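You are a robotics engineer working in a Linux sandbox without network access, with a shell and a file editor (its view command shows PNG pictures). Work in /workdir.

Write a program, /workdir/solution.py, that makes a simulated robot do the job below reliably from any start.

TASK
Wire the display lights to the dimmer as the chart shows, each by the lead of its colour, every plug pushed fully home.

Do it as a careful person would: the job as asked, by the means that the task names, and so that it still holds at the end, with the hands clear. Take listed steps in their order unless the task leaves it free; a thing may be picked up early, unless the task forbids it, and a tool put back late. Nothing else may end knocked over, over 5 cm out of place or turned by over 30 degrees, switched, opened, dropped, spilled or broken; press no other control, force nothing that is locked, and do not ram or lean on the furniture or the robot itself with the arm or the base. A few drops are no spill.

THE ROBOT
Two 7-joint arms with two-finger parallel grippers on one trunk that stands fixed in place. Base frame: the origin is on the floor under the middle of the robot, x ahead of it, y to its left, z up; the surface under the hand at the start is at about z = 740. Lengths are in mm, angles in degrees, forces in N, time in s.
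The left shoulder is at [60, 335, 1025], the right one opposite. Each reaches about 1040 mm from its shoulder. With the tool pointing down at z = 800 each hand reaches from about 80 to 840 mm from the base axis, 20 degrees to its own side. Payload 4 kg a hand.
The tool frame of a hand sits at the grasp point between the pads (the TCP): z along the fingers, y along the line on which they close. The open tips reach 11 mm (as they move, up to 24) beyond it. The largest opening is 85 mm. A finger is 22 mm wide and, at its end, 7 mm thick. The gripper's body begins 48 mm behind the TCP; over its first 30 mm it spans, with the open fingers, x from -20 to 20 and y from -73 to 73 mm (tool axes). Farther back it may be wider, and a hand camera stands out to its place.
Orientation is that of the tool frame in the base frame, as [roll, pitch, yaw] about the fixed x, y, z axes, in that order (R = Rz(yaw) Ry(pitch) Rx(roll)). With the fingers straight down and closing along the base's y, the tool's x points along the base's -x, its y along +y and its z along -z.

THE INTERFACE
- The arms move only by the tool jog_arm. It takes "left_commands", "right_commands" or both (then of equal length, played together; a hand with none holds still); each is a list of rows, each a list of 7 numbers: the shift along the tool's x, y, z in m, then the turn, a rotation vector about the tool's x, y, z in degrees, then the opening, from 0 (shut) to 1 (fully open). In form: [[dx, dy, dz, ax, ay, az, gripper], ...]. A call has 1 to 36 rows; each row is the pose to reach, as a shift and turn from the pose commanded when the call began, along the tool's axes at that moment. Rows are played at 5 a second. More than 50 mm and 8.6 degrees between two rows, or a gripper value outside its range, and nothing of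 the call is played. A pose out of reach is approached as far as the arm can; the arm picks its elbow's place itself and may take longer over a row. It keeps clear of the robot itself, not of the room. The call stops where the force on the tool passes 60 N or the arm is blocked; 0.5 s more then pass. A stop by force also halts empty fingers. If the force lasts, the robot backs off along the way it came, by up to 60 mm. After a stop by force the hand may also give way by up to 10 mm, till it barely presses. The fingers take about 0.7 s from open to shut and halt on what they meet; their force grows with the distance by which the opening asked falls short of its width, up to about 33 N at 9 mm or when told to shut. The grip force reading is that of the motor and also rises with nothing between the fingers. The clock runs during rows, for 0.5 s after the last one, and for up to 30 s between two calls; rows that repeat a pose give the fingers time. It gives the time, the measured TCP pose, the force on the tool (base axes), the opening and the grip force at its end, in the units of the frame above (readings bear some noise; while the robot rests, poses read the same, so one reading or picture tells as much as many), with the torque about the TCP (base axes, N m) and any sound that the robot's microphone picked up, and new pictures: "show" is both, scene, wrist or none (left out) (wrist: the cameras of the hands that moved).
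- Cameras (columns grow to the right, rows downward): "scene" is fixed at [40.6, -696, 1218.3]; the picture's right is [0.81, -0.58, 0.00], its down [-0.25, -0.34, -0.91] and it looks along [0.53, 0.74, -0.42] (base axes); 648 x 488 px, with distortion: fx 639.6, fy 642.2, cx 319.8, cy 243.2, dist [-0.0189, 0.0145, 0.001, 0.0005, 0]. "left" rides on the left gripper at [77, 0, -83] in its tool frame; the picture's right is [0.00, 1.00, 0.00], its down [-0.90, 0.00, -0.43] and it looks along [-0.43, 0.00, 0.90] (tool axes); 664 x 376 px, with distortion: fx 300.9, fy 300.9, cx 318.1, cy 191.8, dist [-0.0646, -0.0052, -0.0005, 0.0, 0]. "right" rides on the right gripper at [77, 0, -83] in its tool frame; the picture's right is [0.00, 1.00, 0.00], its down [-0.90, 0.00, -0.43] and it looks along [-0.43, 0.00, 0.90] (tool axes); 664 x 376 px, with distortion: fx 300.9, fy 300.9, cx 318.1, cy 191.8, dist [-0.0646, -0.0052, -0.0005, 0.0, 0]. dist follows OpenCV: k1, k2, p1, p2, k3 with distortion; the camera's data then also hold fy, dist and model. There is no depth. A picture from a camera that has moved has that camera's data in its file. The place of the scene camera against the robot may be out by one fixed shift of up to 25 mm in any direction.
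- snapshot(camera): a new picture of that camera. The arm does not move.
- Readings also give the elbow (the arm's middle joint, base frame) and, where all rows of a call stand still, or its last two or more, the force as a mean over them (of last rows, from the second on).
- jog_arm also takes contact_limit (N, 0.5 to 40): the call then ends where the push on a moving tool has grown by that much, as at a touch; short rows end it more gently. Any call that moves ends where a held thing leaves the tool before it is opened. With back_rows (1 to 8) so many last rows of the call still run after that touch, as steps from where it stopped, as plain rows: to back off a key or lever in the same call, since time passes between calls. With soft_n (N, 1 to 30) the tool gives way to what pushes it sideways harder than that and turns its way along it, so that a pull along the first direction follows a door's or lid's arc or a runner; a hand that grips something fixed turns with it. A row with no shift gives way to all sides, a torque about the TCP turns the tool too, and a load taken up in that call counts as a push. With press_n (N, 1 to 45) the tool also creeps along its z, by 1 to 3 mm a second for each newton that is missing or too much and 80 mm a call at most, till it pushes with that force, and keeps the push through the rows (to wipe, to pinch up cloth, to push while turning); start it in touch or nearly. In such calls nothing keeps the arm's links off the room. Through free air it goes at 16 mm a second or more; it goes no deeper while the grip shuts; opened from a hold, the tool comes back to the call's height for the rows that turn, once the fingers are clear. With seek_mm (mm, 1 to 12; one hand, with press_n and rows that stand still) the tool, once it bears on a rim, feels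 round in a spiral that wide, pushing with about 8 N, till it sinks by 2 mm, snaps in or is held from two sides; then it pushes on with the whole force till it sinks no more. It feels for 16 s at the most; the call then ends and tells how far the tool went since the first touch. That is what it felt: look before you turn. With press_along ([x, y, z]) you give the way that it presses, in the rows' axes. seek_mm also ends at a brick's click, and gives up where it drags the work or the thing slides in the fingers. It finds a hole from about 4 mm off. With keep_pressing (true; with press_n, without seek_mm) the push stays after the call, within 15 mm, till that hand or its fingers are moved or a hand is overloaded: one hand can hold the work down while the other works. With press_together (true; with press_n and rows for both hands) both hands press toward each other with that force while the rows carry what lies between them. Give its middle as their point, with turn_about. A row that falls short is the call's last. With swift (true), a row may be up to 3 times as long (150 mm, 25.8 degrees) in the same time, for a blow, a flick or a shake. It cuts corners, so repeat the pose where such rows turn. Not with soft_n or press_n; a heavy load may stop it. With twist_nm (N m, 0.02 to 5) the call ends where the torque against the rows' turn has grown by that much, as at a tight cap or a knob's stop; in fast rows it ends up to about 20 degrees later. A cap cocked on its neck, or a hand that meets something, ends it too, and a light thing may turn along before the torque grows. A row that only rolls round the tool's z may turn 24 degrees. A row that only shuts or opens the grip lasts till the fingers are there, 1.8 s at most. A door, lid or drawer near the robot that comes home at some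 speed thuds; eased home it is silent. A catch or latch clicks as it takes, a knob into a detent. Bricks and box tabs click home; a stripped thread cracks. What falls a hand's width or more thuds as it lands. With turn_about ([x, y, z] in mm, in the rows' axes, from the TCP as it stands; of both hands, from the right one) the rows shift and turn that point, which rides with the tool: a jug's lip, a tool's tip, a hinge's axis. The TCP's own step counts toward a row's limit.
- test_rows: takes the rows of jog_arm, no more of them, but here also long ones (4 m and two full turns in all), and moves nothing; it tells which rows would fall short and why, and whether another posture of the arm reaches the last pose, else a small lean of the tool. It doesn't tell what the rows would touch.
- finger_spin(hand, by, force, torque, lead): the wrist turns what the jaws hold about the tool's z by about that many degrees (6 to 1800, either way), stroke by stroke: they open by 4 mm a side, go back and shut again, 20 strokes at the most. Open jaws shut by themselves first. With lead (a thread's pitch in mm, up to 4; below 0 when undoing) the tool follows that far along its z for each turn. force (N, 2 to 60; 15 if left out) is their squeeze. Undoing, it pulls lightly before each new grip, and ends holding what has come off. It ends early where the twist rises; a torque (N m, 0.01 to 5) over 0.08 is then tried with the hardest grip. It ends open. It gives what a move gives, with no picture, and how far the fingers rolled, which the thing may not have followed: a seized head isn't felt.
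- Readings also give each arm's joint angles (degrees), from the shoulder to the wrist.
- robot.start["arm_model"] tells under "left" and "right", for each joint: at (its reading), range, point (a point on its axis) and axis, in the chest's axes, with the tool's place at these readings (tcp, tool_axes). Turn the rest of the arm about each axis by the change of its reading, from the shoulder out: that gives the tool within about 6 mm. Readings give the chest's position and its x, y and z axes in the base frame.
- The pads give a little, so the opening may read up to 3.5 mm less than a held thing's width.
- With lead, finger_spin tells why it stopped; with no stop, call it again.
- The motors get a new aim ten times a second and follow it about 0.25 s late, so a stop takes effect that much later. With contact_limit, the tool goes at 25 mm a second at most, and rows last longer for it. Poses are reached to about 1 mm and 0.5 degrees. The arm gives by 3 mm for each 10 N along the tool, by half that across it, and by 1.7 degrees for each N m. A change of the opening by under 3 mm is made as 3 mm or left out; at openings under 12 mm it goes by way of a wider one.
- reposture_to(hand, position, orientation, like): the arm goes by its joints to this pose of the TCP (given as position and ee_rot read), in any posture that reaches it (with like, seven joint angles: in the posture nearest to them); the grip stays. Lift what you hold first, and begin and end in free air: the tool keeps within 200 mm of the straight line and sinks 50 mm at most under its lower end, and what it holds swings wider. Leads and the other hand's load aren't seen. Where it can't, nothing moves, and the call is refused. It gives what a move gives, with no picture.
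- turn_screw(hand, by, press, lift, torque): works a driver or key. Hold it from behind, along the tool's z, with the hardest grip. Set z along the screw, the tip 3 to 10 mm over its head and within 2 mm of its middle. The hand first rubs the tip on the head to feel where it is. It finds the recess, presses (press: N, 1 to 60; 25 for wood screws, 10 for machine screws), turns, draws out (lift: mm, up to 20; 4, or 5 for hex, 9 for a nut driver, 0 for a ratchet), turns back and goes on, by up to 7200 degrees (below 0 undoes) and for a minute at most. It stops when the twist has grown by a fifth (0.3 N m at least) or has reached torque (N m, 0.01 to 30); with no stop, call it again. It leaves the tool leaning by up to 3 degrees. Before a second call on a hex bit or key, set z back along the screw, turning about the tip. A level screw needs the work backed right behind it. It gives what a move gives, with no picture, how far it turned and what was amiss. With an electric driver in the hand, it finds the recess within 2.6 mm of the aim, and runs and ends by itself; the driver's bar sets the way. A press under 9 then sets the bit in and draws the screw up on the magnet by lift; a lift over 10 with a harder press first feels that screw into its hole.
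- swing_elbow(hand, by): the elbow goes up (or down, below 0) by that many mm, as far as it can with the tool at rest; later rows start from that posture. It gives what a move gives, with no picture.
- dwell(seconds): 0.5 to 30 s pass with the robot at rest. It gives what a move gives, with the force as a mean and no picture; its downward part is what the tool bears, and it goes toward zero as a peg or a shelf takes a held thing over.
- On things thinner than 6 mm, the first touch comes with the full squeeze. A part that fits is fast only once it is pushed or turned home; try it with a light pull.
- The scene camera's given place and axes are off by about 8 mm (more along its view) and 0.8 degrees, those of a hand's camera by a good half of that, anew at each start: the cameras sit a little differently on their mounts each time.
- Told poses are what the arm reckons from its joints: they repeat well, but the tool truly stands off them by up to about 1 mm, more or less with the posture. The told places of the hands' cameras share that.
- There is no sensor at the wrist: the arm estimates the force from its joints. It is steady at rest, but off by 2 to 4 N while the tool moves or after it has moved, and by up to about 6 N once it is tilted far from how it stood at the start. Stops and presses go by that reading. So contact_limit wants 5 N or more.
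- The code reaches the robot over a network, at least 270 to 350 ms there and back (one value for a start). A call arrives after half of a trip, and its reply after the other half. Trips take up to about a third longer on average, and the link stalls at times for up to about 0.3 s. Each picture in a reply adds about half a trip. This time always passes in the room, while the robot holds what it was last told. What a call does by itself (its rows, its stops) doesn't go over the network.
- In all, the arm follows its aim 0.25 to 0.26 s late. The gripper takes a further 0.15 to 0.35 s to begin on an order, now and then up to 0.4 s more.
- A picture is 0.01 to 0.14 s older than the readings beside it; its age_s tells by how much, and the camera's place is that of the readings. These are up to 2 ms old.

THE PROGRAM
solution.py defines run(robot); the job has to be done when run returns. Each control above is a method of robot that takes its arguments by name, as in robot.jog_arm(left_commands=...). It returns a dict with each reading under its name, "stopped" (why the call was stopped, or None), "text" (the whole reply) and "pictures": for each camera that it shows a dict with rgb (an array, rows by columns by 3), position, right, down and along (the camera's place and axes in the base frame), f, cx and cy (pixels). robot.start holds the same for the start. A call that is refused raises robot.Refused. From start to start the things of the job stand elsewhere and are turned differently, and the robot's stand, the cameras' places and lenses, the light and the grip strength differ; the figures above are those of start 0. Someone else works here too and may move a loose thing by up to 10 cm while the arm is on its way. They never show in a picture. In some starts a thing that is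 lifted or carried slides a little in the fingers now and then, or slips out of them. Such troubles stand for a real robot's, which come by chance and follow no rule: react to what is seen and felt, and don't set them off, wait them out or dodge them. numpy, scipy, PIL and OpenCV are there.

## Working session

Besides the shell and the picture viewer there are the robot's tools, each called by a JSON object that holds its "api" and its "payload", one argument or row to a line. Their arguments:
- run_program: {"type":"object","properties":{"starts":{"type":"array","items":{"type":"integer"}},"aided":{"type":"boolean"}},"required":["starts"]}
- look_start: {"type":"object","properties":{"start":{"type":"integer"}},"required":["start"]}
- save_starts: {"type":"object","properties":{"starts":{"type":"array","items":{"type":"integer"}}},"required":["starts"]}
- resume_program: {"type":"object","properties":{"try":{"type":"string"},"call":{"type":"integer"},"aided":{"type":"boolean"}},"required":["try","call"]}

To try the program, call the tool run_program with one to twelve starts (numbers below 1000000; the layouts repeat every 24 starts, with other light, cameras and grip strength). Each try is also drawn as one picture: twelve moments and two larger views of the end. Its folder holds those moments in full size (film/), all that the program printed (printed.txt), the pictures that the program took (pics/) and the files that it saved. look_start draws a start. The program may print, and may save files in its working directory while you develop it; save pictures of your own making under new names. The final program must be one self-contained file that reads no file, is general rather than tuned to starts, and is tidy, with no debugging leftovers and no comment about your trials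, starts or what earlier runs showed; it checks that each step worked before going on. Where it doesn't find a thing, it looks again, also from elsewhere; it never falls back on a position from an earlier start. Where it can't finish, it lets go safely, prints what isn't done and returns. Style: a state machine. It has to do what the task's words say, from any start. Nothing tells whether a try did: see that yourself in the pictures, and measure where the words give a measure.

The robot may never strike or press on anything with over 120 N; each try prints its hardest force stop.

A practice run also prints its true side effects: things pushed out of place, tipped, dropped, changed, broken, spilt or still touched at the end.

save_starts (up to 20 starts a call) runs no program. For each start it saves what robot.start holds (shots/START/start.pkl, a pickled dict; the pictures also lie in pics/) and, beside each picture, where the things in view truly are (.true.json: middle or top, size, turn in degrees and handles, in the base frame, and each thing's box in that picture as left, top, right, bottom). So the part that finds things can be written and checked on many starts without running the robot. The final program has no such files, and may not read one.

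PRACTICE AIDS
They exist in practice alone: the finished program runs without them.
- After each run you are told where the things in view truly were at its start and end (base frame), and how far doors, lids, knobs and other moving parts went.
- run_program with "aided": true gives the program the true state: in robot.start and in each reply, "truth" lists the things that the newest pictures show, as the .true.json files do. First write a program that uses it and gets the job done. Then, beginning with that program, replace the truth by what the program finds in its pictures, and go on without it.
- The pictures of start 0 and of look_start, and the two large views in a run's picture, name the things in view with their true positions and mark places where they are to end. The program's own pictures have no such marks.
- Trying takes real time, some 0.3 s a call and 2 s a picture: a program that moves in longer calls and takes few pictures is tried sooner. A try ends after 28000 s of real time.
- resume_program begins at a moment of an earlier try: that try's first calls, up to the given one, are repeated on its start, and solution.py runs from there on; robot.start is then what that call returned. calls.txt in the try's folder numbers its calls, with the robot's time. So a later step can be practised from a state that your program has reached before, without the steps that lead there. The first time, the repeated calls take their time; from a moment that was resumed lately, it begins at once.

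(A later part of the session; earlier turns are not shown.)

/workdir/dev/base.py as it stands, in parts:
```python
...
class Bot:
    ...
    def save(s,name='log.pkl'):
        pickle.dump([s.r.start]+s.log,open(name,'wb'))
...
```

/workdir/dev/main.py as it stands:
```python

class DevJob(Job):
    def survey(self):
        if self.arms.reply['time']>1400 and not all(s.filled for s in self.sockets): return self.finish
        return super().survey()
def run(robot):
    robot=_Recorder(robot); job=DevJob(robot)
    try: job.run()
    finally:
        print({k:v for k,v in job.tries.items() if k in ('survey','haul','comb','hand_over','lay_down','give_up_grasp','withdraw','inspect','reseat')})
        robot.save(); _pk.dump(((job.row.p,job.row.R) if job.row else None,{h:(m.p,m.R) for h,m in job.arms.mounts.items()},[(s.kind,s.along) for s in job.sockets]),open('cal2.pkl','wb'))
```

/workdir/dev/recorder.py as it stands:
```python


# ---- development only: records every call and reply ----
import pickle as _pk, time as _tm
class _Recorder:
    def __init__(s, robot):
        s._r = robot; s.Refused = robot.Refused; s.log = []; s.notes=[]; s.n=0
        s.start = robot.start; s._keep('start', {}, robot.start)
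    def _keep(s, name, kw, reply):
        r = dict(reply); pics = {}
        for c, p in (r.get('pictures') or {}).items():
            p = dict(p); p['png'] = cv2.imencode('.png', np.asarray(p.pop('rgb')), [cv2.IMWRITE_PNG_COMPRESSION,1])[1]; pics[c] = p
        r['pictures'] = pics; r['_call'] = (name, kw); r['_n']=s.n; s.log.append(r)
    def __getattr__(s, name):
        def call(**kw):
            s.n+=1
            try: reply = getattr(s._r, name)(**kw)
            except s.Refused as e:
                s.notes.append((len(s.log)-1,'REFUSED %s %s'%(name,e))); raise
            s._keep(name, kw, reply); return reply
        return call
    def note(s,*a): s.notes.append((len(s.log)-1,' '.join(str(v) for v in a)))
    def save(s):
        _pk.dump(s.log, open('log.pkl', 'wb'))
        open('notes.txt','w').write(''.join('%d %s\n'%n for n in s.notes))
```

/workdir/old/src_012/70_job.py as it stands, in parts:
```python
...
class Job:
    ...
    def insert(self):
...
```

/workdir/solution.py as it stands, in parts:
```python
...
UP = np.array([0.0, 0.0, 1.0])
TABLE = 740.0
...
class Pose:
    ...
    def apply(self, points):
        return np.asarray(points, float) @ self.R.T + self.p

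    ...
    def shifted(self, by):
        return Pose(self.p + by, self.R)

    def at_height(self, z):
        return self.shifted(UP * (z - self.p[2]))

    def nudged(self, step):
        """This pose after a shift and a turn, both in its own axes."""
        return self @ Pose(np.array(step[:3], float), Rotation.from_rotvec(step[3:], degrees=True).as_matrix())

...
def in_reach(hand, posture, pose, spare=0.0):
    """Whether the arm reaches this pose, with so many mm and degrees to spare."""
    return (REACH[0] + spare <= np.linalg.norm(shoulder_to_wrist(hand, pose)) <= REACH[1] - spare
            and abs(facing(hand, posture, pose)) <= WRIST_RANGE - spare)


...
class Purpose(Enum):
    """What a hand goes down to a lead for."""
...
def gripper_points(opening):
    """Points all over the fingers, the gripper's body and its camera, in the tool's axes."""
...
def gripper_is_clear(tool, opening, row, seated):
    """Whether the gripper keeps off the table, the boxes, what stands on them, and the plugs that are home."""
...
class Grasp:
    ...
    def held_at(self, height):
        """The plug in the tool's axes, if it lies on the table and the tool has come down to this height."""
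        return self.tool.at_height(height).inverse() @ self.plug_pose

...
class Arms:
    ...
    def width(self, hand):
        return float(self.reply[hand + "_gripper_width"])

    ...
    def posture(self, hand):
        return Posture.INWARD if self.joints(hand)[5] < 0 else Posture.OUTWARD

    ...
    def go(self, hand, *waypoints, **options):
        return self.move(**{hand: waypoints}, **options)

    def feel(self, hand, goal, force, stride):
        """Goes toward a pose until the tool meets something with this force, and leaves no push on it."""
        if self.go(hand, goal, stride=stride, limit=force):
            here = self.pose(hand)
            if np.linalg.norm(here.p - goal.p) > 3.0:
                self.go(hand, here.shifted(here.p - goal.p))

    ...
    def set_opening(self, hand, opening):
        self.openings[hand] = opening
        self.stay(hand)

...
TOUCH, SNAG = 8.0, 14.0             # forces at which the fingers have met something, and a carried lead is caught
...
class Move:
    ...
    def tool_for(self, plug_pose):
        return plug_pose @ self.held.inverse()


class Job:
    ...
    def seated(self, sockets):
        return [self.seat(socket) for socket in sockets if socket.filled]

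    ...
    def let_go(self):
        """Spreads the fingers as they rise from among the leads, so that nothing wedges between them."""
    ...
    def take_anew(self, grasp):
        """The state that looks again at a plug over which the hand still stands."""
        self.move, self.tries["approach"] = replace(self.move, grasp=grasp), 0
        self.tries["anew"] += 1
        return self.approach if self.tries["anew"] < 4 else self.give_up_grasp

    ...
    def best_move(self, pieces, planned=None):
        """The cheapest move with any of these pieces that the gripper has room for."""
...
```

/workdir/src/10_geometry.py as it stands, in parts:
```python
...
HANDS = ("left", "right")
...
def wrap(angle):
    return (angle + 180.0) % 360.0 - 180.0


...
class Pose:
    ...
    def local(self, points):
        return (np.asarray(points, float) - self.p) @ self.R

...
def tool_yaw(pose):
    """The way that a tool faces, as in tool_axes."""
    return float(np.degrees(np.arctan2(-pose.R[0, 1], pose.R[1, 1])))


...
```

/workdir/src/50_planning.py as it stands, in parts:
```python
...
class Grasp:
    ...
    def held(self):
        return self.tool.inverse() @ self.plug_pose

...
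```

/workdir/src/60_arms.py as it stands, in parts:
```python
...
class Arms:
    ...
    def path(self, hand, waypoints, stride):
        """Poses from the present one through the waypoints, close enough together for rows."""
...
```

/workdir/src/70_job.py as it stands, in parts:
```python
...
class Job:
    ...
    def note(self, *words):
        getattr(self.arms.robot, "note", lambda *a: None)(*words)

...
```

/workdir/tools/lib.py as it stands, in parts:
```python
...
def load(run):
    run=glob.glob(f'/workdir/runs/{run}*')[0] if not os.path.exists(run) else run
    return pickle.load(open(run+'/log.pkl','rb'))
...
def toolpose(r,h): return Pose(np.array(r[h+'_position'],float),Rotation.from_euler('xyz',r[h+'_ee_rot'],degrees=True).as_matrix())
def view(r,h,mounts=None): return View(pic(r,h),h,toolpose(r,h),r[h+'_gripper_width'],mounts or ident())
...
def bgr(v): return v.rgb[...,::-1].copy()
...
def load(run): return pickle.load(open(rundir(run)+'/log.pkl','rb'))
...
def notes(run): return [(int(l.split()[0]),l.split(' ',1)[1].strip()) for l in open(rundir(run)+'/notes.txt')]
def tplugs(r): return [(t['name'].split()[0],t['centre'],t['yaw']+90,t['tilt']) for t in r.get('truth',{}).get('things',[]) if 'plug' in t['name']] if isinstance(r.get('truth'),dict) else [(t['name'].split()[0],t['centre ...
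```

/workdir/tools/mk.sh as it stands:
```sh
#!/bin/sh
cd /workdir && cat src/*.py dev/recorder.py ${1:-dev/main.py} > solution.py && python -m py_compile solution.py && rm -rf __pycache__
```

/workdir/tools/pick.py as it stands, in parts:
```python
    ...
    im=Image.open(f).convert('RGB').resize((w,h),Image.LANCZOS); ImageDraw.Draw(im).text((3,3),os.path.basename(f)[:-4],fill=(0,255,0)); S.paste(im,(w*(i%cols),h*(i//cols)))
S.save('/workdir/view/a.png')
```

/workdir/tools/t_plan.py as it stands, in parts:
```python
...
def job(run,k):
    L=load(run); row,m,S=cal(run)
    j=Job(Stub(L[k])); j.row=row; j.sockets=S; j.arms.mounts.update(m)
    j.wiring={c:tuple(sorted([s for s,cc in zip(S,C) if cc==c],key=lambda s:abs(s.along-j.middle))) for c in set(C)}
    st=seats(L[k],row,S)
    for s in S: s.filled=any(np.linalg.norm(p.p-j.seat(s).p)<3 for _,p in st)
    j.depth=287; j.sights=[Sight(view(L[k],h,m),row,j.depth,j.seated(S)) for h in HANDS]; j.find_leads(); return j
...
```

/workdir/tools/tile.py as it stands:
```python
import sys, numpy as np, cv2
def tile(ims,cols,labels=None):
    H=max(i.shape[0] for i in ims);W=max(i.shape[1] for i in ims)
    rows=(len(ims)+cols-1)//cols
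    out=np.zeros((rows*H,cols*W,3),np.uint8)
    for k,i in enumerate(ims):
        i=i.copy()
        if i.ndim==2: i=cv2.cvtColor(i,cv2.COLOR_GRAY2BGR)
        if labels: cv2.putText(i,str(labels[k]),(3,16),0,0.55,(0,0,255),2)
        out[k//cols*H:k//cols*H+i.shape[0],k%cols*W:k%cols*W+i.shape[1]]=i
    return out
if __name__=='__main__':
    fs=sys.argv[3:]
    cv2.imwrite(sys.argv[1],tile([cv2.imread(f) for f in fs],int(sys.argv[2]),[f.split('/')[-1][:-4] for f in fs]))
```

```bash
cd /workdir && cat > tools/t_snag.py <<'EOF'
# every INSERT attempt in logged runs: snag in lift/carry?, plug tilt before the push, outcome
import sys; sys.path.insert(0,'/workdir/tools')
from lib import *
from collections import Counter
tot=Counter()
for d in sorted(sum([glob.glob(f'/workdir/runs/{r}_*') for r in sys.argv[1:]],[])):
    if not os.path.exists(d+'/log.pkl'): continue
    run=os.path.basename(d); L=load(run); N=notes(run)
    cur=None; seen=Counter()
    for i,(k,t) in enumerate(N):
        if t.startswith('move'): cur=dict(hand=t.split()[1],col=t.split()[2],sock=t.split()[-1],k=k,snag=[],push=[])
        if cur is None: continue
        if t.startswith('gripped'): cur['w']=float(t.split()[1]); cur['kg']=k
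        if t in('STATE lift','STATE carry'):
            k2=next(kk for kk,tt in N[i+1:] if tt.startswith('STATE'))
            cur['snag']+=[(t[6:],j) for j in range(k+1,k2+1) if L[j].get('stopped')]
        if t.startswith('pushed') or t.startswith('sought'): cur['push'].append(t)
        if t in('STATE release',) and cur['push']:
            first='snap' in cur['push'][0] or (len(cur['push'])>1 and 'snap' in cur['push'][1] and cur['push'][1].startswith('pushed 40')); ok='snap' in cur['push'][-1]
            light=abs(int(cur['sock']))>100
            tot[light,bool(cur['snag']),'first' if first else 'later' if ok else 'fail']+=1
            if not first or cur['snag']: print(run,cur['k'],cur['col'],cur['sock'],cur.get('w'),cur['snag'],'first' if first else 'later' if ok else 'FAIL',cur['push'][0].split('off')[1].split(']')[0])
            cur=None
for k in sorted(tot): print('light' if k[0] else 'dimmer','snag' if k[1] else 'free',k[2],tot[k])
EOF
python tools/t_snag.py 017 018 019 021
```

```text
017_start19 269 black -60 12.1 [] FAIL  [-8.3  0.8  0.6
017_start21 220 yellow -320 16.0 [('lift', 225)] FAIL  [-0.1 -0.2  0.3
017_start3 151 yellow -320 16.1 [] FAIL  [-8.7  0.2 -0.3
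018_start1 23 yellow -20 16.7 [] FAIL  [-5.4 -2.7 -2.1
018_start15 23 yellow -20 17.0 [] FAIL  [-9.2 -1.5 -0.7
018_start19 23 blue 20 17.2 [] FAIL  [-6.4  0.2  0.9
018_start3 23 yellow -20 17.1 [] later  [-9. -2. -1.
018_start6 23 yellow -20 16.7 [] later  [-7.7 -1.3 -0.4
018_start6 225 yellow -320 16.0 [] FAIL  [-7.1  0.8 -0.7
018_start6 297 yellow -320 16.0 [] FAIL  [-1.6  0.2  1.8
019_start41 105 blue 320 16.1 [('carry', 112)] first  [ 0.1 -0.3  0.7
019_start41 217 red -180 11.9 [('carry', 224)] first  [-0.3  0.8 -0.7
019_start46 147 yellow -321 16.0 [] FAIL  [-7.2  0.1  0.2
019_start46 209 yellow -321 16.0 [] FAIL  [-5.6 -0.1  1.5
019_start46 252 yellow -321 16.0 [] FAIL  [-3.7 -0.1  0.4
021_start48 118 yellow -320 16.0 [('carry', 124)] first  [0.1 0.1 0.5
021_start51 173 blue 320 16.0 [('carry', 180)] first  [ 0.6 -0.1  0. 
021_start54 51 blue 20 15.8 [] FAIL  [-9.   4.6 -1. 
021_start57 37 yellow -20 16.0 [] FAIL  [-5.7 -0.4 -2.1
021_start57 127 blue 320 16.0 [('carry', 134)] first  [ 1.9 -0.3 -0.1
021_start57 142 yellow -320 16.0 [] FAIL  [-4.5  0.3  0.5
021_start67 38 blue 20 16.1 [] FAIL  [-4.9  0.1 -0.7
021_start67 67 blue 20 16.1 [] FAIL  [-9.1 -2.5 -4.4
021_start67 95 blue 20 16.1 [] FAIL  [-2.5  1.6 -4.1
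021_start67 124 blue 20 16.1 [] FAIL  [-3.   0.5 -1.6
021_start67 153 blue 20 16.1 [] FAIL  [-4.7 -3.6 -1.9
021_start67 182 blue 20 16.1 [] FAIL  [-3.3  1.  -3.2
021_start67 212 blue 20 16.1 [] FAIL  [-6.4  0.3 -0.4
021_start67 241 blue 20 16.1 [] FAIL  [-5.3  0.1 -0.7
021_start67 270 blue 20 16.1 [] FAIL  [-4.2  1.6 -1. 
021_start68 23 yellow -20 16.0 [] later  [-9.9 -2.1 -0.7
dimmer free fail 15
dimmer free first 174
dimmer free later 3
light free fail 7
light free first 164
light snag fail 1
light snag first 5
```

```bash
cd /workdir && cat > tools/t_trace.py <<'EOF'
# true plug (nearest of colour to the TCP) in the tool's axes, call by call
import sys; sys.path.insert(0,'/workdir/tools')
from lib import *
def trace(run,a,b,col=None):
    L=load(run); N=notes(run)
    t=[t for k,t in N if t.startswith('move') and k<=a][-1]; hand=t.split()[1]; col=col or t.split()[2]; print(run,t)
    for k in range(a,b+1):
        r=L[k]; T=toolpose(r,hand); P=[p for p in tplugs(r) if p[0]==col]
        s=' '.join(t[6:] for kk,t in N if kk==k-1 and t.startswith('STATE'))
        if not P: print(k,s,'-'); continue
        p=min(P,key=lambda p:np.linalg.norm(np.array(p[1])-T.p))
        print(k,'%-9s'%s,'tcp',T.p.round(),'yaw %.0f'%tool_yaw(T),'in tool',T.local(p[1]).round(1),'dyaw %.1f tilt %.1f'%(wrap(p[2]-tool_yaw(T)),p[3]),'w',r[hand+'_gripper_width'],(r.get('stopped') or '')[:18],r.get('heard') or '')
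if __name__=='__main__':
    for spec in sys.argv[1:]:
        run,a,b=spec.split(':'); trace(run,int(a),int(b))
EOF
python tools/t_trace.py 017_start3:151:163 018_start6:225:238 019_start46:147:160 021_start57:142:154 021_start54:51:60 021_start57:37:46
```

```text
017_start3 move right yellow [560. -22.] 93 arc 0.0 shift -9.0 lean 0.0 about 0.0 pin 0 trod 25 for INSERT -320
151 survey    tcp [ 576.  -68. 1015.] yaw 0 in tool [-25.6  44.  266.9] dyaw 92.9 tilt 81.0 w 85.0  
152 choose approach tcp [ 577.  -69. 1016.] yaw 0 in tool [-25.   45.  267.5] dyaw 92.9 tilt 81.0 w 85.0  
153           tcp [560. -32. 839.] yaw 93 in tool [-9.   0.2 90.8] dyaw 0.1 tilt 81.0 w 25.5  
154 descend   tcp [559. -28. 791.] yaw 92 in tool [-4.5 -0.7 42.9] dyaw 0.6 tilt 81.0 w 25.5  
155           tcp [560. -28. 769.] yaw 92 in tool [-6.4  2.2 17.8] dyaw 3.9 tilt 67.0 w 25.5  
156 grip      tcp [560. -28. 769.] yaw 92 in tool [-5.2  0.2 18.8] dyaw -1.1 tilt 74.0 w 16.1  
157 lift      tcp [560. -43. 848.] yaw 92 in tool [-5.1  0.1 18.7] dyaw -0.1 tilt 74.0 w 16.1  
158 carry     tcp [ 555. -156.  940.] yaw 0 in tool [-6.2 -0.3 18.4] dyaw -0.0 tilt 74.0 w 16.1  
159           tcp [ 599. -219.  848.] yaw 0 in tool [-5.7 -0.3 18.5] dyaw -0.0 tilt 74.0 w 16.1  
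160 align     tcp [ 673. -221.  793.] yaw 0 in tool [-5.8 -0.1 19.1] dyaw -0.0 tilt 74.0 w 16.1  
161           tcp [ 674. -219.  793.] yaw 0 in tool [-5.7 -0.5 18.8] dyaw -0.0 tilt 74.0 w 16.1  
162 push      tcp [ 683. -220.  792.] yaw 0 in tool [-6.  -0.1 19.3] dyaw -0.2 tilt 72.0 w 16.1 stopped in row 11  
163 search    tcp [ 675. -220.  794.] yaw -0 in tool [-5.7 -0.1 18.6] dyaw 0.3 tilt 74.0 w 16.1  
018_start6 move right yellow [520. -69.] 77 arc 0.0 shift -9.0 lean 0.0 roll 0.0 I about 0.0 pin 0 trod 23 for INSERT -320
225 survey    tcp [ 577. -166. 1016.] yaw -0 in tool [ 16.1 102.2 271.5] dyaw 69.1 tilt 73.0 w 85.1  
226 choose approach tcp [ 577. -165. 1016.] yaw -0 in tool [ 14.8 101.  271.6] dyaw 69.0 tilt 73.0 w 85.1  
227           tcp [518. -78. 838.] yaw 77 in tool [-14.2   1.   88.5] dyaw -8.3 tilt 73.0 w 25.9  
228 descend   tcp [517. -68. 791.] yaw 72 in tool [-4.5 -1.3 41. ] dyaw -2.5 tilt 73.0 w 25.9  
229           tcp [518. -69. 769.] yaw 72 in tool [-5.1 -0.5 19.4] dyaw -2.5 tilt 73.0 w 25.9  
230 grip      tcp [518. -68. 769.] yaw 71 in tool [-4.9 -0.4 18.9] dyaw 0.8 tilt 72.0 w 16.0  
231 lift      tcp [514. -83. 848.] yaw 71 in tool [-5.2 -0.6 18.4] dyaw -0.1 tilt 72.0 w 16.0  
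232 carry     tcp [ 583. -249.  878.] yaw 0 in tool [-5.9  0.3 21.8] dyaw -0.3 tilt 73.0 w 16.0  
233           tcp [ 599. -271.  848.] yaw -0 in tool [-5.8 -0.4 21.8] dyaw 0.2 tilt 73.0 w 16.0  
234 align     tcp [ 673. -270.  794.] yaw -0 in tool [-5.2  0.1 22.2] dyaw 0.1 tilt 71.0 w 16.0  
235           tcp [ 673. -270.  793.] yaw -0 in tool [-5.8  0.1 21.9] dyaw 0.1 tilt 70.0 w 16.0  
236 push      tcp [ 684. -270.  793.] yaw 0 in tool [-5.4 -0.4 21.5] dyaw -0.1 tilt 68.0 w 16.0 stopped in row 12  
237 search    tcp [ 673. -270.  794.] yaw 0 in tool [-5.7  0.2 22.2] dyaw -0.0 tilt 71.0 w 16.0  
238           tcp [ 682. -271.  794.] yaw -0 in tool [-5.9 -0.  21.5] dyaw 0.0 tilt 71.0 w 16.0 stopped in row 7 ( 
019_start46 move right yellow [ 513. -156.] -117 arc 0.0 shift -4.0 lean 0.0 roll 0.0 O about 0.0 pin 0 trod 0 for INSERT -321
147           tcp [ 477. -265. 1015.] yaw 0 in tool [-75.9 109.1 256. ] dyaw -115.1 tilt 71.0 w 85.3  
148 choose approach tcp [ 477. -265. 1015.] yaw 0 in tool [-75.8 109.2 256.1] dyaw -115.0 tilt 71.0 w 85.3  
149           tcp [ 420. -300. 1081.] yaw 0 in tool [-92.8 143.2 330.4] dyaw -115.1 tilt 71.0 w 85.3  
150           tcp [ 420. -300. 1080.] yaw -0 in tool [-91.6 143.2 330.2] dyaw -114.9 tilt 71.0 w 85.3  
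151           tcp [ 514. -152.  836.] yaw -117 in tool [-5.5  0.5 85.7] dyaw 2.3 tilt 71.0 w 25.5  
152 descend   tcp [ 514. -153.  787.] yaw -115 in tool [-4.5 -0.7 37.2] dyaw -0.1 tilt 71.0 w 25.5  
153           tcp [ 514. -152.  766.] yaw -114 in tool [-5.  -0.1 15.5] dyaw -0.6 tilt 71.0 w 25.5  
154 grip      tcp [ 514. -152.  766.] yaw -114 in tool [-5.  -0.2 15.8] dyaw -0.6 tilt 71.0 w 16.0  
155 lift      tcp [ 498. -139.  845.] yaw -114 in tool [-4.5 -0.6 15.8] dyaw -0.6 tilt 72.0 w 16.0  
156 carry     tcp [ 394. -220. 1062.] yaw -0 in tool [-5.1 -0.7 15.8] dyaw -0.7 tilt 72.0 w 16.0  
157           tcp [ 500. -371.  844.] yaw 0 in tool [-4.5 -0.4 15.3] dyaw -0.2 tilt 71.0 w 16.0  
158 align     tcp [ 574. -370.  790.] yaw 0 in tool [-4.1 -0.5 15.8] dyaw -0.2 tilt 72.0 w 16.0  
159           tcp [ 575. -371.  789.] yaw 0 in tool [-4.3  0.2 16.1] dyaw -0.2 tilt 71.0 w 16.0  
160 push      tcp [ 584. -370.  790.] yaw 0 in tool [-4.3  0.3 15.6] dyaw -0.1 tilt 69.0 w 16.0 stopped in row 13  
021_start57 move right yellow [ 620. -118.] -55 arc 0.0 shift -4.0 lean 0.0 roll 0.0 I about 0.0 pin 0 trod 0 for INSERT -320
142 survey    tcp [ 577. -266. 1016.] yaw -0 in tool [-83.9 147.3 257.6] dyaw -54.8 tilt 99.0 w 85.2  
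143 choose approach tcp [ 577. -265. 1016.] yaw -0 in tool [-83.6 147.1 257.7] dyaw -54.7 tilt 99.0 w 85.2  
144           tcp [ 616. -114.  836.] yaw -54 in tool [-6.2  0.1 88.1] dyaw -0.6 tilt 99.0 w 25.6  
145 descend   tcp [ 618. -117.  791.] yaw -55 in tool [-2.9  0.8 43.3] dyaw 0.4 tilt 99.0 w 25.6  
146           tcp [ 618. -117.  769.] yaw -56 in tool [-1.6 -1.  18.8] dyaw -5.1 tilt 106.0 w 25.6  
147 grip      tcp [ 618. -117.  768.] yaw -56 in tool [-0.7 -0.1 18.5] dyaw -0.1 tilt 107.0 w 16.0  
148 lift      tcp [ 600. -104.  847.] yaw -56 in tool [-0.6 -0.1 18.4] dyaw -0.0 tilt 107.0 w 16.0  
149 carry     tcp [ 599. -370.  848.] yaw -0 in tool [-1.9  0.5 18.5] dyaw 0.2 tilt 106.0 w 16.0  
150           tcp [ 600. -371.  847.] yaw -0 in tool [-1.3 -0.1 19.2] dyaw 0.2 tilt 106.0 w 16.0  
151 align     tcp [ 673. -372.  793.] yaw 0 in tool [-1.3  0.7 19.4] dyaw -0.3 tilt 106.0 w 16.0  
152           tcp [ 673. -372.  793.] yaw 0 in tool [-1.5  0.6 18.6] dyaw -0.2 tilt 107.0 w 16.0  
153 push      tcp [ 686. -371.  793.] yaw 0 in tool [-1.8  0.9 19.3] dyaw -0.2 tilt 107.0 w 16.0 stopped in row 13  
154           tcp [ 695. -371.  784.] yaw -0 in tool [ 2.8  0.9 18.1] dyaw 0.1 tilt 129.0 w 16.0 stopped in row 22  
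021_start54 move right blue [647. -88.] 105 arc 0.0 shift -4.0 lean 10.0 roll 0.0 I about 0.0 pin 0 trod 0 for INSERT 20
51 survey    tcp [ 577. -166. 1016.] yaw -0 in tool [-59.6  54.5 263.6] dyaw 110.1 tilt 90.0 w 85.1  
52 choose approach tcp [ 577. -165. 1016.] yaw -0 in tool [-59.5  54.3 263.4] dyaw 110.1 tilt 90.0 w 85.1  
53           tcp [650. -96. 836.] yaw 105 in tool [ 6.7  4.2 90.6] dyaw -0.4 tilt 90.0 w 26.1  
54 descend   tcp [646. -98. 790.] yaw 104 in tool [-2.9 -0.1 45.1] dyaw 0.9 tilt 90.0 w 26.1  
55           tcp [645. -98. 768.] yaw 105 in tool [-6.4 -0.2 23. ] dyaw 0.4 tilt 90.0 w 26.1  
56 grip      tcp [645. -98. 768.] yaw 105 in tool [-6.4 -0.3 23. ] dyaw 0.4 tilt 90.0 w 15.8  
57 lift      tcp [ 600. -113.  847.] yaw 105 in tool [-6.6  0.3 23.2] dyaw 0.4 tilt 90.0 w 15.8  
58 carry     tcp [600.  70. 847.] yaw 0 in tool [-5.8  0.9 22.6] dyaw 1.0 tilt 90.0 w 15.8  
59 align     tcp [670.  69. 791.] yaw -0 in tool [-5.2  0.9 23. ] dyaw 0.0 tilt 90.0 w 15.8  
60           tcp [671.  70. 792.] yaw -0 in tool [-4.4  0.4 24.8] dyaw 0.1 tilt 87.0 w 15.8  
021_start57 move left yellow [616. 100.] -97 arc 0.0 shift -4.0 lean 10.0 roll 0.0 I about 0.0 pin 0 trod 0 for INSERT -20
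37 survey    tcp [ 577.  164. 1016.] yaw 0 in tool [-30.  -57.8 268.1] dyaw -96.0 tilt 90.0 w 85.2  
38 choose approach tcp [ 577.  164. 1016.] yaw 0 in tool [-30.2 -58.2 268.4] dyaw -96.0 tilt 90.0 w 85.2  
39           tcp [618. 108. 838.] yaw -96 in tool [ 7.8 -1.  91.5] dyaw 0.5 tilt 90.0 w 26.4  
40 descend   tcp [615. 108. 789.] yaw -96 in tool [-0.5  1.8 44.1] dyaw -0.3 tilt 90.0 w 26.4  
41           tcp [616. 109. 767.] yaw -96 in tool [-5.   0.8 22.1] dyaw -0.4 tilt 90.0 w 26.4  
42 grip      tcp [616. 109. 767.] yaw -96 in tool [-4.1 -0.4 22.2] dyaw -0.3 tilt 90.0 w 16.0  
43 lift      tcp [599. 123. 846.] yaw -96 in tool [-4.6  0.2 22.4] dyaw -0.3 tilt 90.0 w 16.0  
44 carry     tcp [599. -71. 845.] yaw -0 in tool [-5.6  0.1 23.7] dyaw 0.0 tilt 102.0 w 16.0  
45 align     tcp [669. -70. 791.] yaw 0 in tool [-4.7  0.7 23.4] dyaw -0.1 tilt 102.0 w 16.0  
46           tcp [670. -71. 790.] yaw 0 in tool [-5.6  0.1 23.8] dyaw -0.1 tilt 102.0 w 16.0  
```

```bash
cd /workdir && cat > tools/t_held.py <<'EOF'
import sys; sys.path.insert(0,'/workdir/tools')
from lib import *
out=[]
for f in sorted(glob.glob('/workdir/runs/0[01]*/log.pkl')):
    run=f.split('/')[-2]
    if run>'016': continue
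    L=load(run)
    for k,r in enumerate(L):
        for h in HANDS:
            if h in r['pictures'] and 10<r[h+'_gripper_width']<21: out.append((run,k,h,r[h+'_gripper_width'],round(r[h+'_position'][2])))
print(len(out)); print(out[::max(1,len(out)//40)])
pickle.dump(out,open('/tmp/held.pkl','wb'))
EOF
python tools/t_held.py
```

```text
171
[('006_start0', 12, 'right', 11.9, 766), ('007_start0', 0, 'right', 11.9, 790), ('007_start0', 6, 'right', 11.9, 790), ('007_start0', 12, 'right', 11.9, 790), ('007_start0', 16, 'right', 11.9, 790), ('007_start0', 20, 'right', 11.9, 790), ('012_start8', 40, 'left', 12.0, 844), ('012_start8', 108, 'right', 12.0, 850), ('013_start0', 41, 'left', 11.9, 845), ('013_start0', 115, 'right', 15.8, 849), ('013_start0', 176, 'left', 15.8, 845), ('013_start10', 67, 'left', 15.9, 850), ('013_start10', 153, 'left', 16.5, 834), ('013_start11', 41, 'left', 16.0, 844), ('013_start11', 90, 'left', 16.8, 835), ('013_start2', 28, 'left', 16.0, 844), ('013_start2', 91, 'right', 16.0, 845), ('013_start2', 154, 'left', 16.0, 836), ('013_start2', 218, 'left', 16.0, 844), ('013_start21', 67, 'left', 12.0, 844), ('013_start21', 159, 'right', 16.4, 847), ('013_start3', 30, 'left', 11.9, 848), ('013_start3', 87, 'right', 16.1, 851), ('013_start3', 135, 'left', 16.4, 835), ('013_start4', 41, 'left', 15.9, 846), ('013_start4', 104, 'left', 11.9, 844), ('013_start4', 162, 'right', 11.9, 849), ('013_start5', 54, 'left', 16.0, 844), ('013_start5', 135, 'left', 12.1, 844), ('013_start6', 54, 'right', 16.0, 846), ('013_start6', 104, 'right', 12.1, 848), ('013_start7', 28, 'left', 15.9, 847), ('013_start7', 91, 'right', 15.9, 846), ('013_start7', 142, 'right', 12.0, 844), ('013_start9', 68, 'left', 11.9, 845), ('013_start9', 116, 'left', 16.9, 835), ('013_start9', 188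, 'right', 15.8, 848), ('014_start3', 5, 'left', 16.8, 802), ('014_start3', 9, 'left', 16.8, 850), ('015_start3', 43, 'right', 11.9, 800), ('015_start4', 41, 'left', 15.9, 801), ('015_start5', 40, 'left', 12.1, 800), ('015_start7', 49, 'right', 16.8, 835)]
```

```bash
cd /workdir && cat > tools/t_held2.py <<'EOF'
import sys; sys.path.insert(0,'/workdir/tools')
from lib import *
out=pickle.load(open('/tmp/held.pkl','rb'))
sel=[o for o in out if o[0]>'013'][::7][:18]+[o for o in out if o[0]<'008'][:3]
ims=[]
for run,k,h,w,z in sel[:21]:
    r=load(run)[k]; im=bgr(view(r,h))[150:300,268:368]; im=cv2.resize(im,None,fx=2.28,fy=2.28,interpolation=cv2.INTER_CUBIC)
    T=toolpose(r,h); P=tplugs(r); p=min(P,key=lambda p:np.linalg.norm(np.array(p[1])-T.p)) if P else None
    cv2.putText(im,'%s %s w%.1f'%(run[:3],p and p[3],w),(3,14),0,0.5,(0,255,0),1); ims.append(im)
while len(ims)%7: ims.append(ims[0]*0)
cv2.imwrite('/workdir/view/a.png',np.vstack([np.hstack(ims[i:i+7]) for i in range(0,len(ims),7)]))
EOF
python tools/t_held2.py
```

```text
(no output)
```

View /workdir/view/a.png

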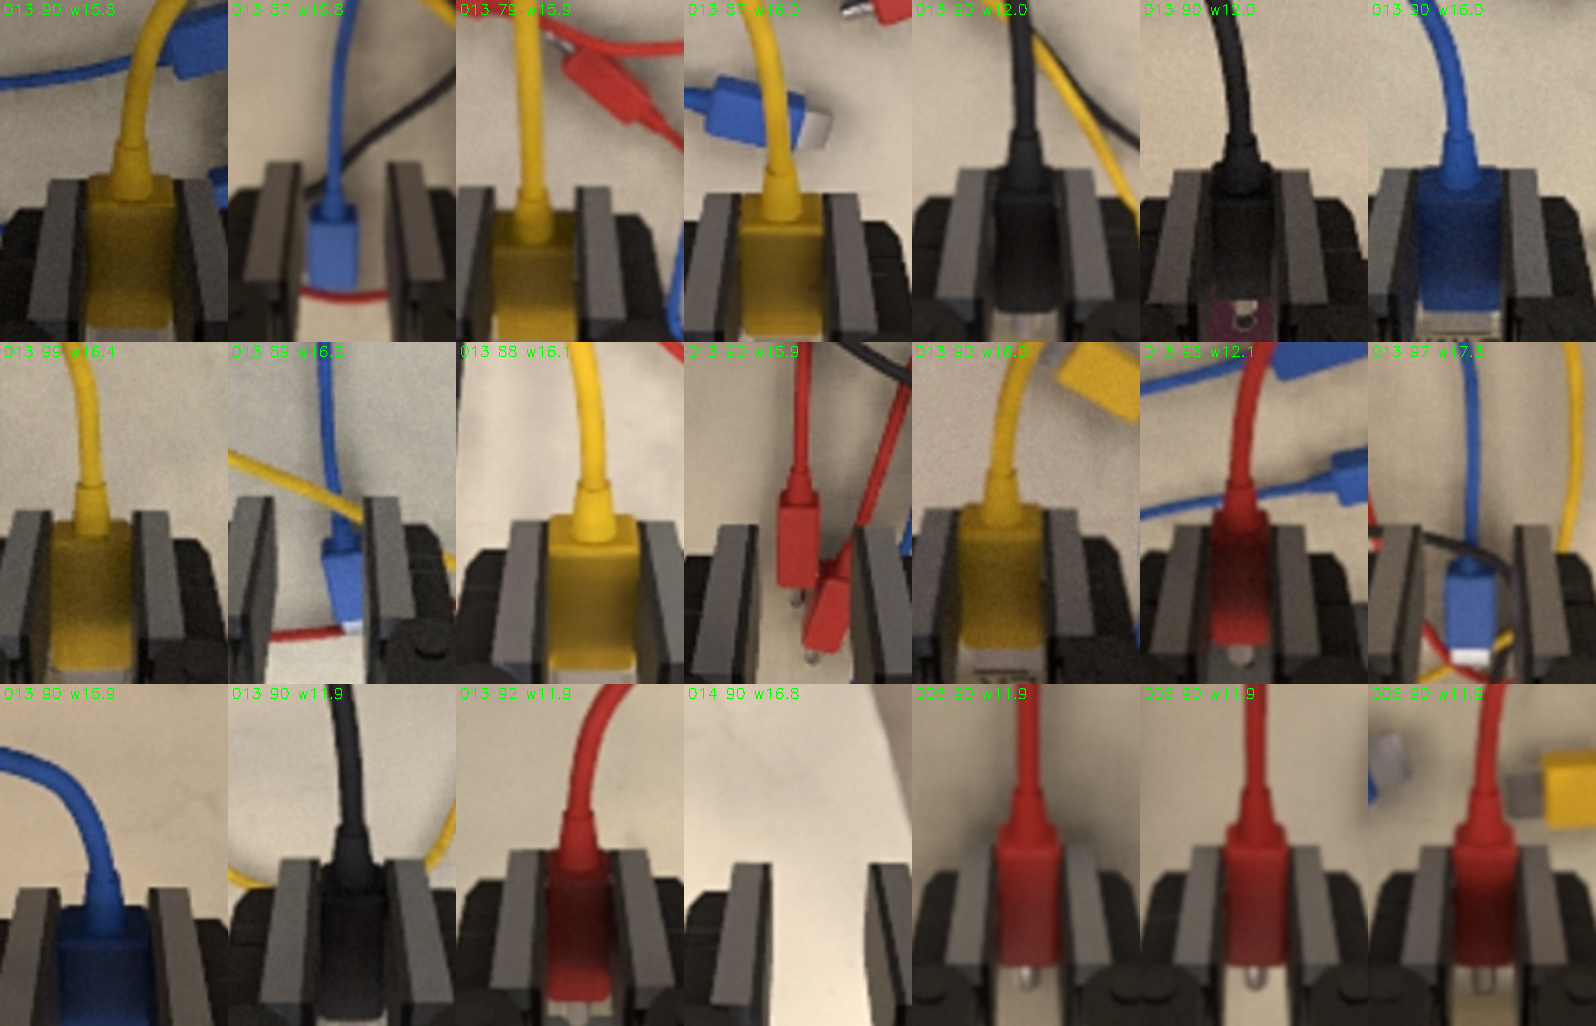

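```bash
cd /workdir
cat > dev/t_tilt.py <<'EOF'


class DevJob(Job):
    def survey(self):
        if self.arms.reply['time']>560: return self.finish
        return super().survey()
    def choose(self):
        if not hasattr(self,'rng'): self.rng=np.random.default_rng(int(abs(self.row.p[0])*1000)); self.turns=0
        plugs=[p for p in self.pieces if p.is_plug and 95<p.from_row<250]
        self.rng.shuffle(plugs)
        plugs.sort(key=lambda p:self.tries['m',p.colour]-0.6*(p.width>13))
        for p in plugs:
            m=self.best_move([p])
            if m and m.purpose is Purpose.INSERT and not m.grasp.lean:
                self.move=m; self.tries['m',p.colour]+=1; self.turns=0; self.tries['approach']=self.tries['anew']=0
                return self.approach
        return self.finish
    def descend(self):
        arms,hand=self.arms,self.move.hand
        here=arms.pose(hand); seated=self.seated(self.sockets)
        for side in (1,-1):
            for by in (110,80,50):
                pose=here.nudged([0,side*by,0,0,0,0])
                if gripper_is_clear(pose,arms.openings[hand],self.row,seated) and in_reach(hand,arms.posture(hand),pose):
                    arms.go(hand,pose,look=True); self.note('SIDE',side*by); break
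        arms.go(hand,here)
        return super().descend()
    def grip(self):
        arms,move=self.arms,self.move; hand,grasp=move.hand,move.grasp
        move.held=grasp.held_at(arms.pose(hand).p[2])
        arms.set_opening(hand,0.0); move.width=arms.width(hand); self.note('gripped',move.width)
        self.turns+=1
        if self.turns>2 or not grasp.piece.is_plug or move.width<10 or arms.reply['time']>560:
            self.let_go(); return self.survey
        here=arms.pose(hand); plug=here@move.held; up=plug.shifted(UP*30)
        kind=self.rng.choice(['roll','roll','kink','both'])
        roll=self.rng.choice([-1,1])*self.rng.uniform(40,70) if kind!='kink' else 0.0
        way=[move.tool_for(up)]
        if kind!='roll':
            a=self.rng.uniform(30,48)
            t=move.tool_for(up.nudged([0,0,0,0,-a,0]))
            low=t.shifted(UP*(TABLE+1.5-t.apply(gripper_points(move.width))[:,2].min()))
            if gripper_is_clear(low,30.0,self.row,[]) and in_reach(hand,arms.posture(hand),low):
                arms.go(hand,way[0],t,stride=10.0); arms.feel(hand,low,TOUCH,stride=5.0); arms.go(hand,t,way[0],stride=10.0); self.note('KINK',round(a))
        for r in (roll,-roll,0.0):
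            t=move.tool_for(up.nudged([0,0,0,r,0,0]))
            t=t.shifted(UP*(TABLE+3-t.apply(gripper_points(40.0))[:,2].min()))
            if gripper_is_clear(t,40.0,self.row,[]) and in_reach(hand,arms.posture(hand),t): break
        self.note('ROLL',round(r))
        arms.go(hand,way[0],t.at_height(max(t.p[2],way[0].p[2])),t,stride=10.0,limit=TOUCH+4)
        arms.set_opening(hand,40.0)
        arms.go(hand,arms.pose(hand).nudged([0,0,-35,0,0,0]),here.shifted(UP*70),stride=15.0)
        self.tries['anew']=0
        return self.take_anew(grasp)
    def comb(self): return self.give_up_grasp
def run(robot):
    robot=_Recorder(robot); job=DevJob(robot)
    try: job.run()
    finally:
        robot.save(); _pk.dump(((job.row.p,job.row.R) if job.row else None,{h:(m.p,m.R) for h,m in job.arms.mounts.items()},[(s.kind,s.along) for s in job.sockets]),open('cal2.pkl','wb'))
EOF
tools/mk.sh dev/t_tilt.py; python -c "import ast;ast.parse(open('solution.py').read())"; cat tools/t_plan.py | head -50
```

```text
# plans on logged surveys and walks the states with a stub robot: t_plan.py RUN:idx,idx (survey numbers)
from lib import *
from t_cord import seats, draw, COL
import time
C=['blue','black','red','blue','yellow','black','red','yellow']
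class Refused(Exception): pass
class Stub:
    Refused=Refused
    def __init__(s,r): s.start=dict(r); s.r=dict(r); s.r['pictures']={}; s.rows=0; s.grip=12
    def reposture_to(s,hand,position,orientation,like):
        s.r[hand+'_joint angles']=like; s.r['stopped']=None; return dict(s.r)
    def jog_arm(s,**kw):
        for h in HANDS:
            rows=kw.get(h+'_commands')
            if rows:
                s.rows+=len(rows); q=rows[-1]; p=toolpose(s.r,h).nudged(np.r_[np.array(q[:3])*1000,q[3:6]])
                s.r[h+'_position']=p.p.tolist(); s.r[h+'_ee_rot']=Rotation.from_matrix(p.R).as_euler('xyz',degrees=True).tolist(); s.r[h+'_gripper_width']=max(q[6]*85,s.grip)
        s.r['stopped']=None; s.r['heard']='snap'; return dict(s.r)
def job(run,k):
    L=load(run); row,m,S=cal(run)
    j=Job(Stub(L[k])); j.row=row; j.sockets=S; j.arms.mounts.update(m)
    j.wiring={c:tuple(sorted([s for s,cc in zip(S,C) if cc==c],key=lambda s:abs(s.along-j.middle))) for c in set(C)}
    st=seats(L[k],row,S)
    for s in S: s.filled=any(np.linalg.norm(p.p-j.seat(s).p)<3 for _,p in st)
    j.depth=287; j.sights=[Sight(view(L[k],h,m),row,j.depth,j.seated(S)) for h in HANDS]; j.find_leads(); return j
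if __name__=='__main__':
  ims=[]
  for arg in sys.argv[1:]:
    run,ks=arg.split(':'); sv=[k for k,t in notes(run) if t.startswith('plugs')]
    for k in [sv[i] for i in eval(ks+',')]:
        t=time.time(); j=job(run,k); t1=time.time()
        mv=j.best_move(j.pieces); g=mv.grasp; t2=time.time()
        j.move=mv; j.arms.robot.grip=g.piece.width; j.hover(); st=j.descend; seq=[]
        while st.__name__ not in('survey','approach','inspect'): seq.append(st.__name__); st=st()
        print(run,k,'%.1f %.1f'%(t1-t,t2-t1),dict(j.buried),g.hand,g.piece.colour,g.piece.pose.p[:2].round(),round(g.piece.pose.yaw),'arc',g.piece.arc,'sh',g.shift,g.stroke,'lean',g.lean,g.roll,g.about,g.posture.name[0],'!'*int(g.piece.urgent),'pin',g.pinched,g.trodden,mv.purpose.name,round(mv.socket.along-j.middle),'cost %.2f'%j.cost(mv),seq[1:4])
        v=g.piece.sight.view; im=bgr(v)
        for tool,col in zip(g.ends[::-1],((255,255,255),(0,255,0))):
          for part in finger_parts(g.opening)[::4]:
            q=v.project(tool.apply(part[1::2])); cv2.polylines(im,[cv2.convexHull(np.round(q).astype(np.int32))],True,col,1)
        ims.append(im[:300,80:580])
  cv2.imwrite('view/a.png',tile(ims,3))
```

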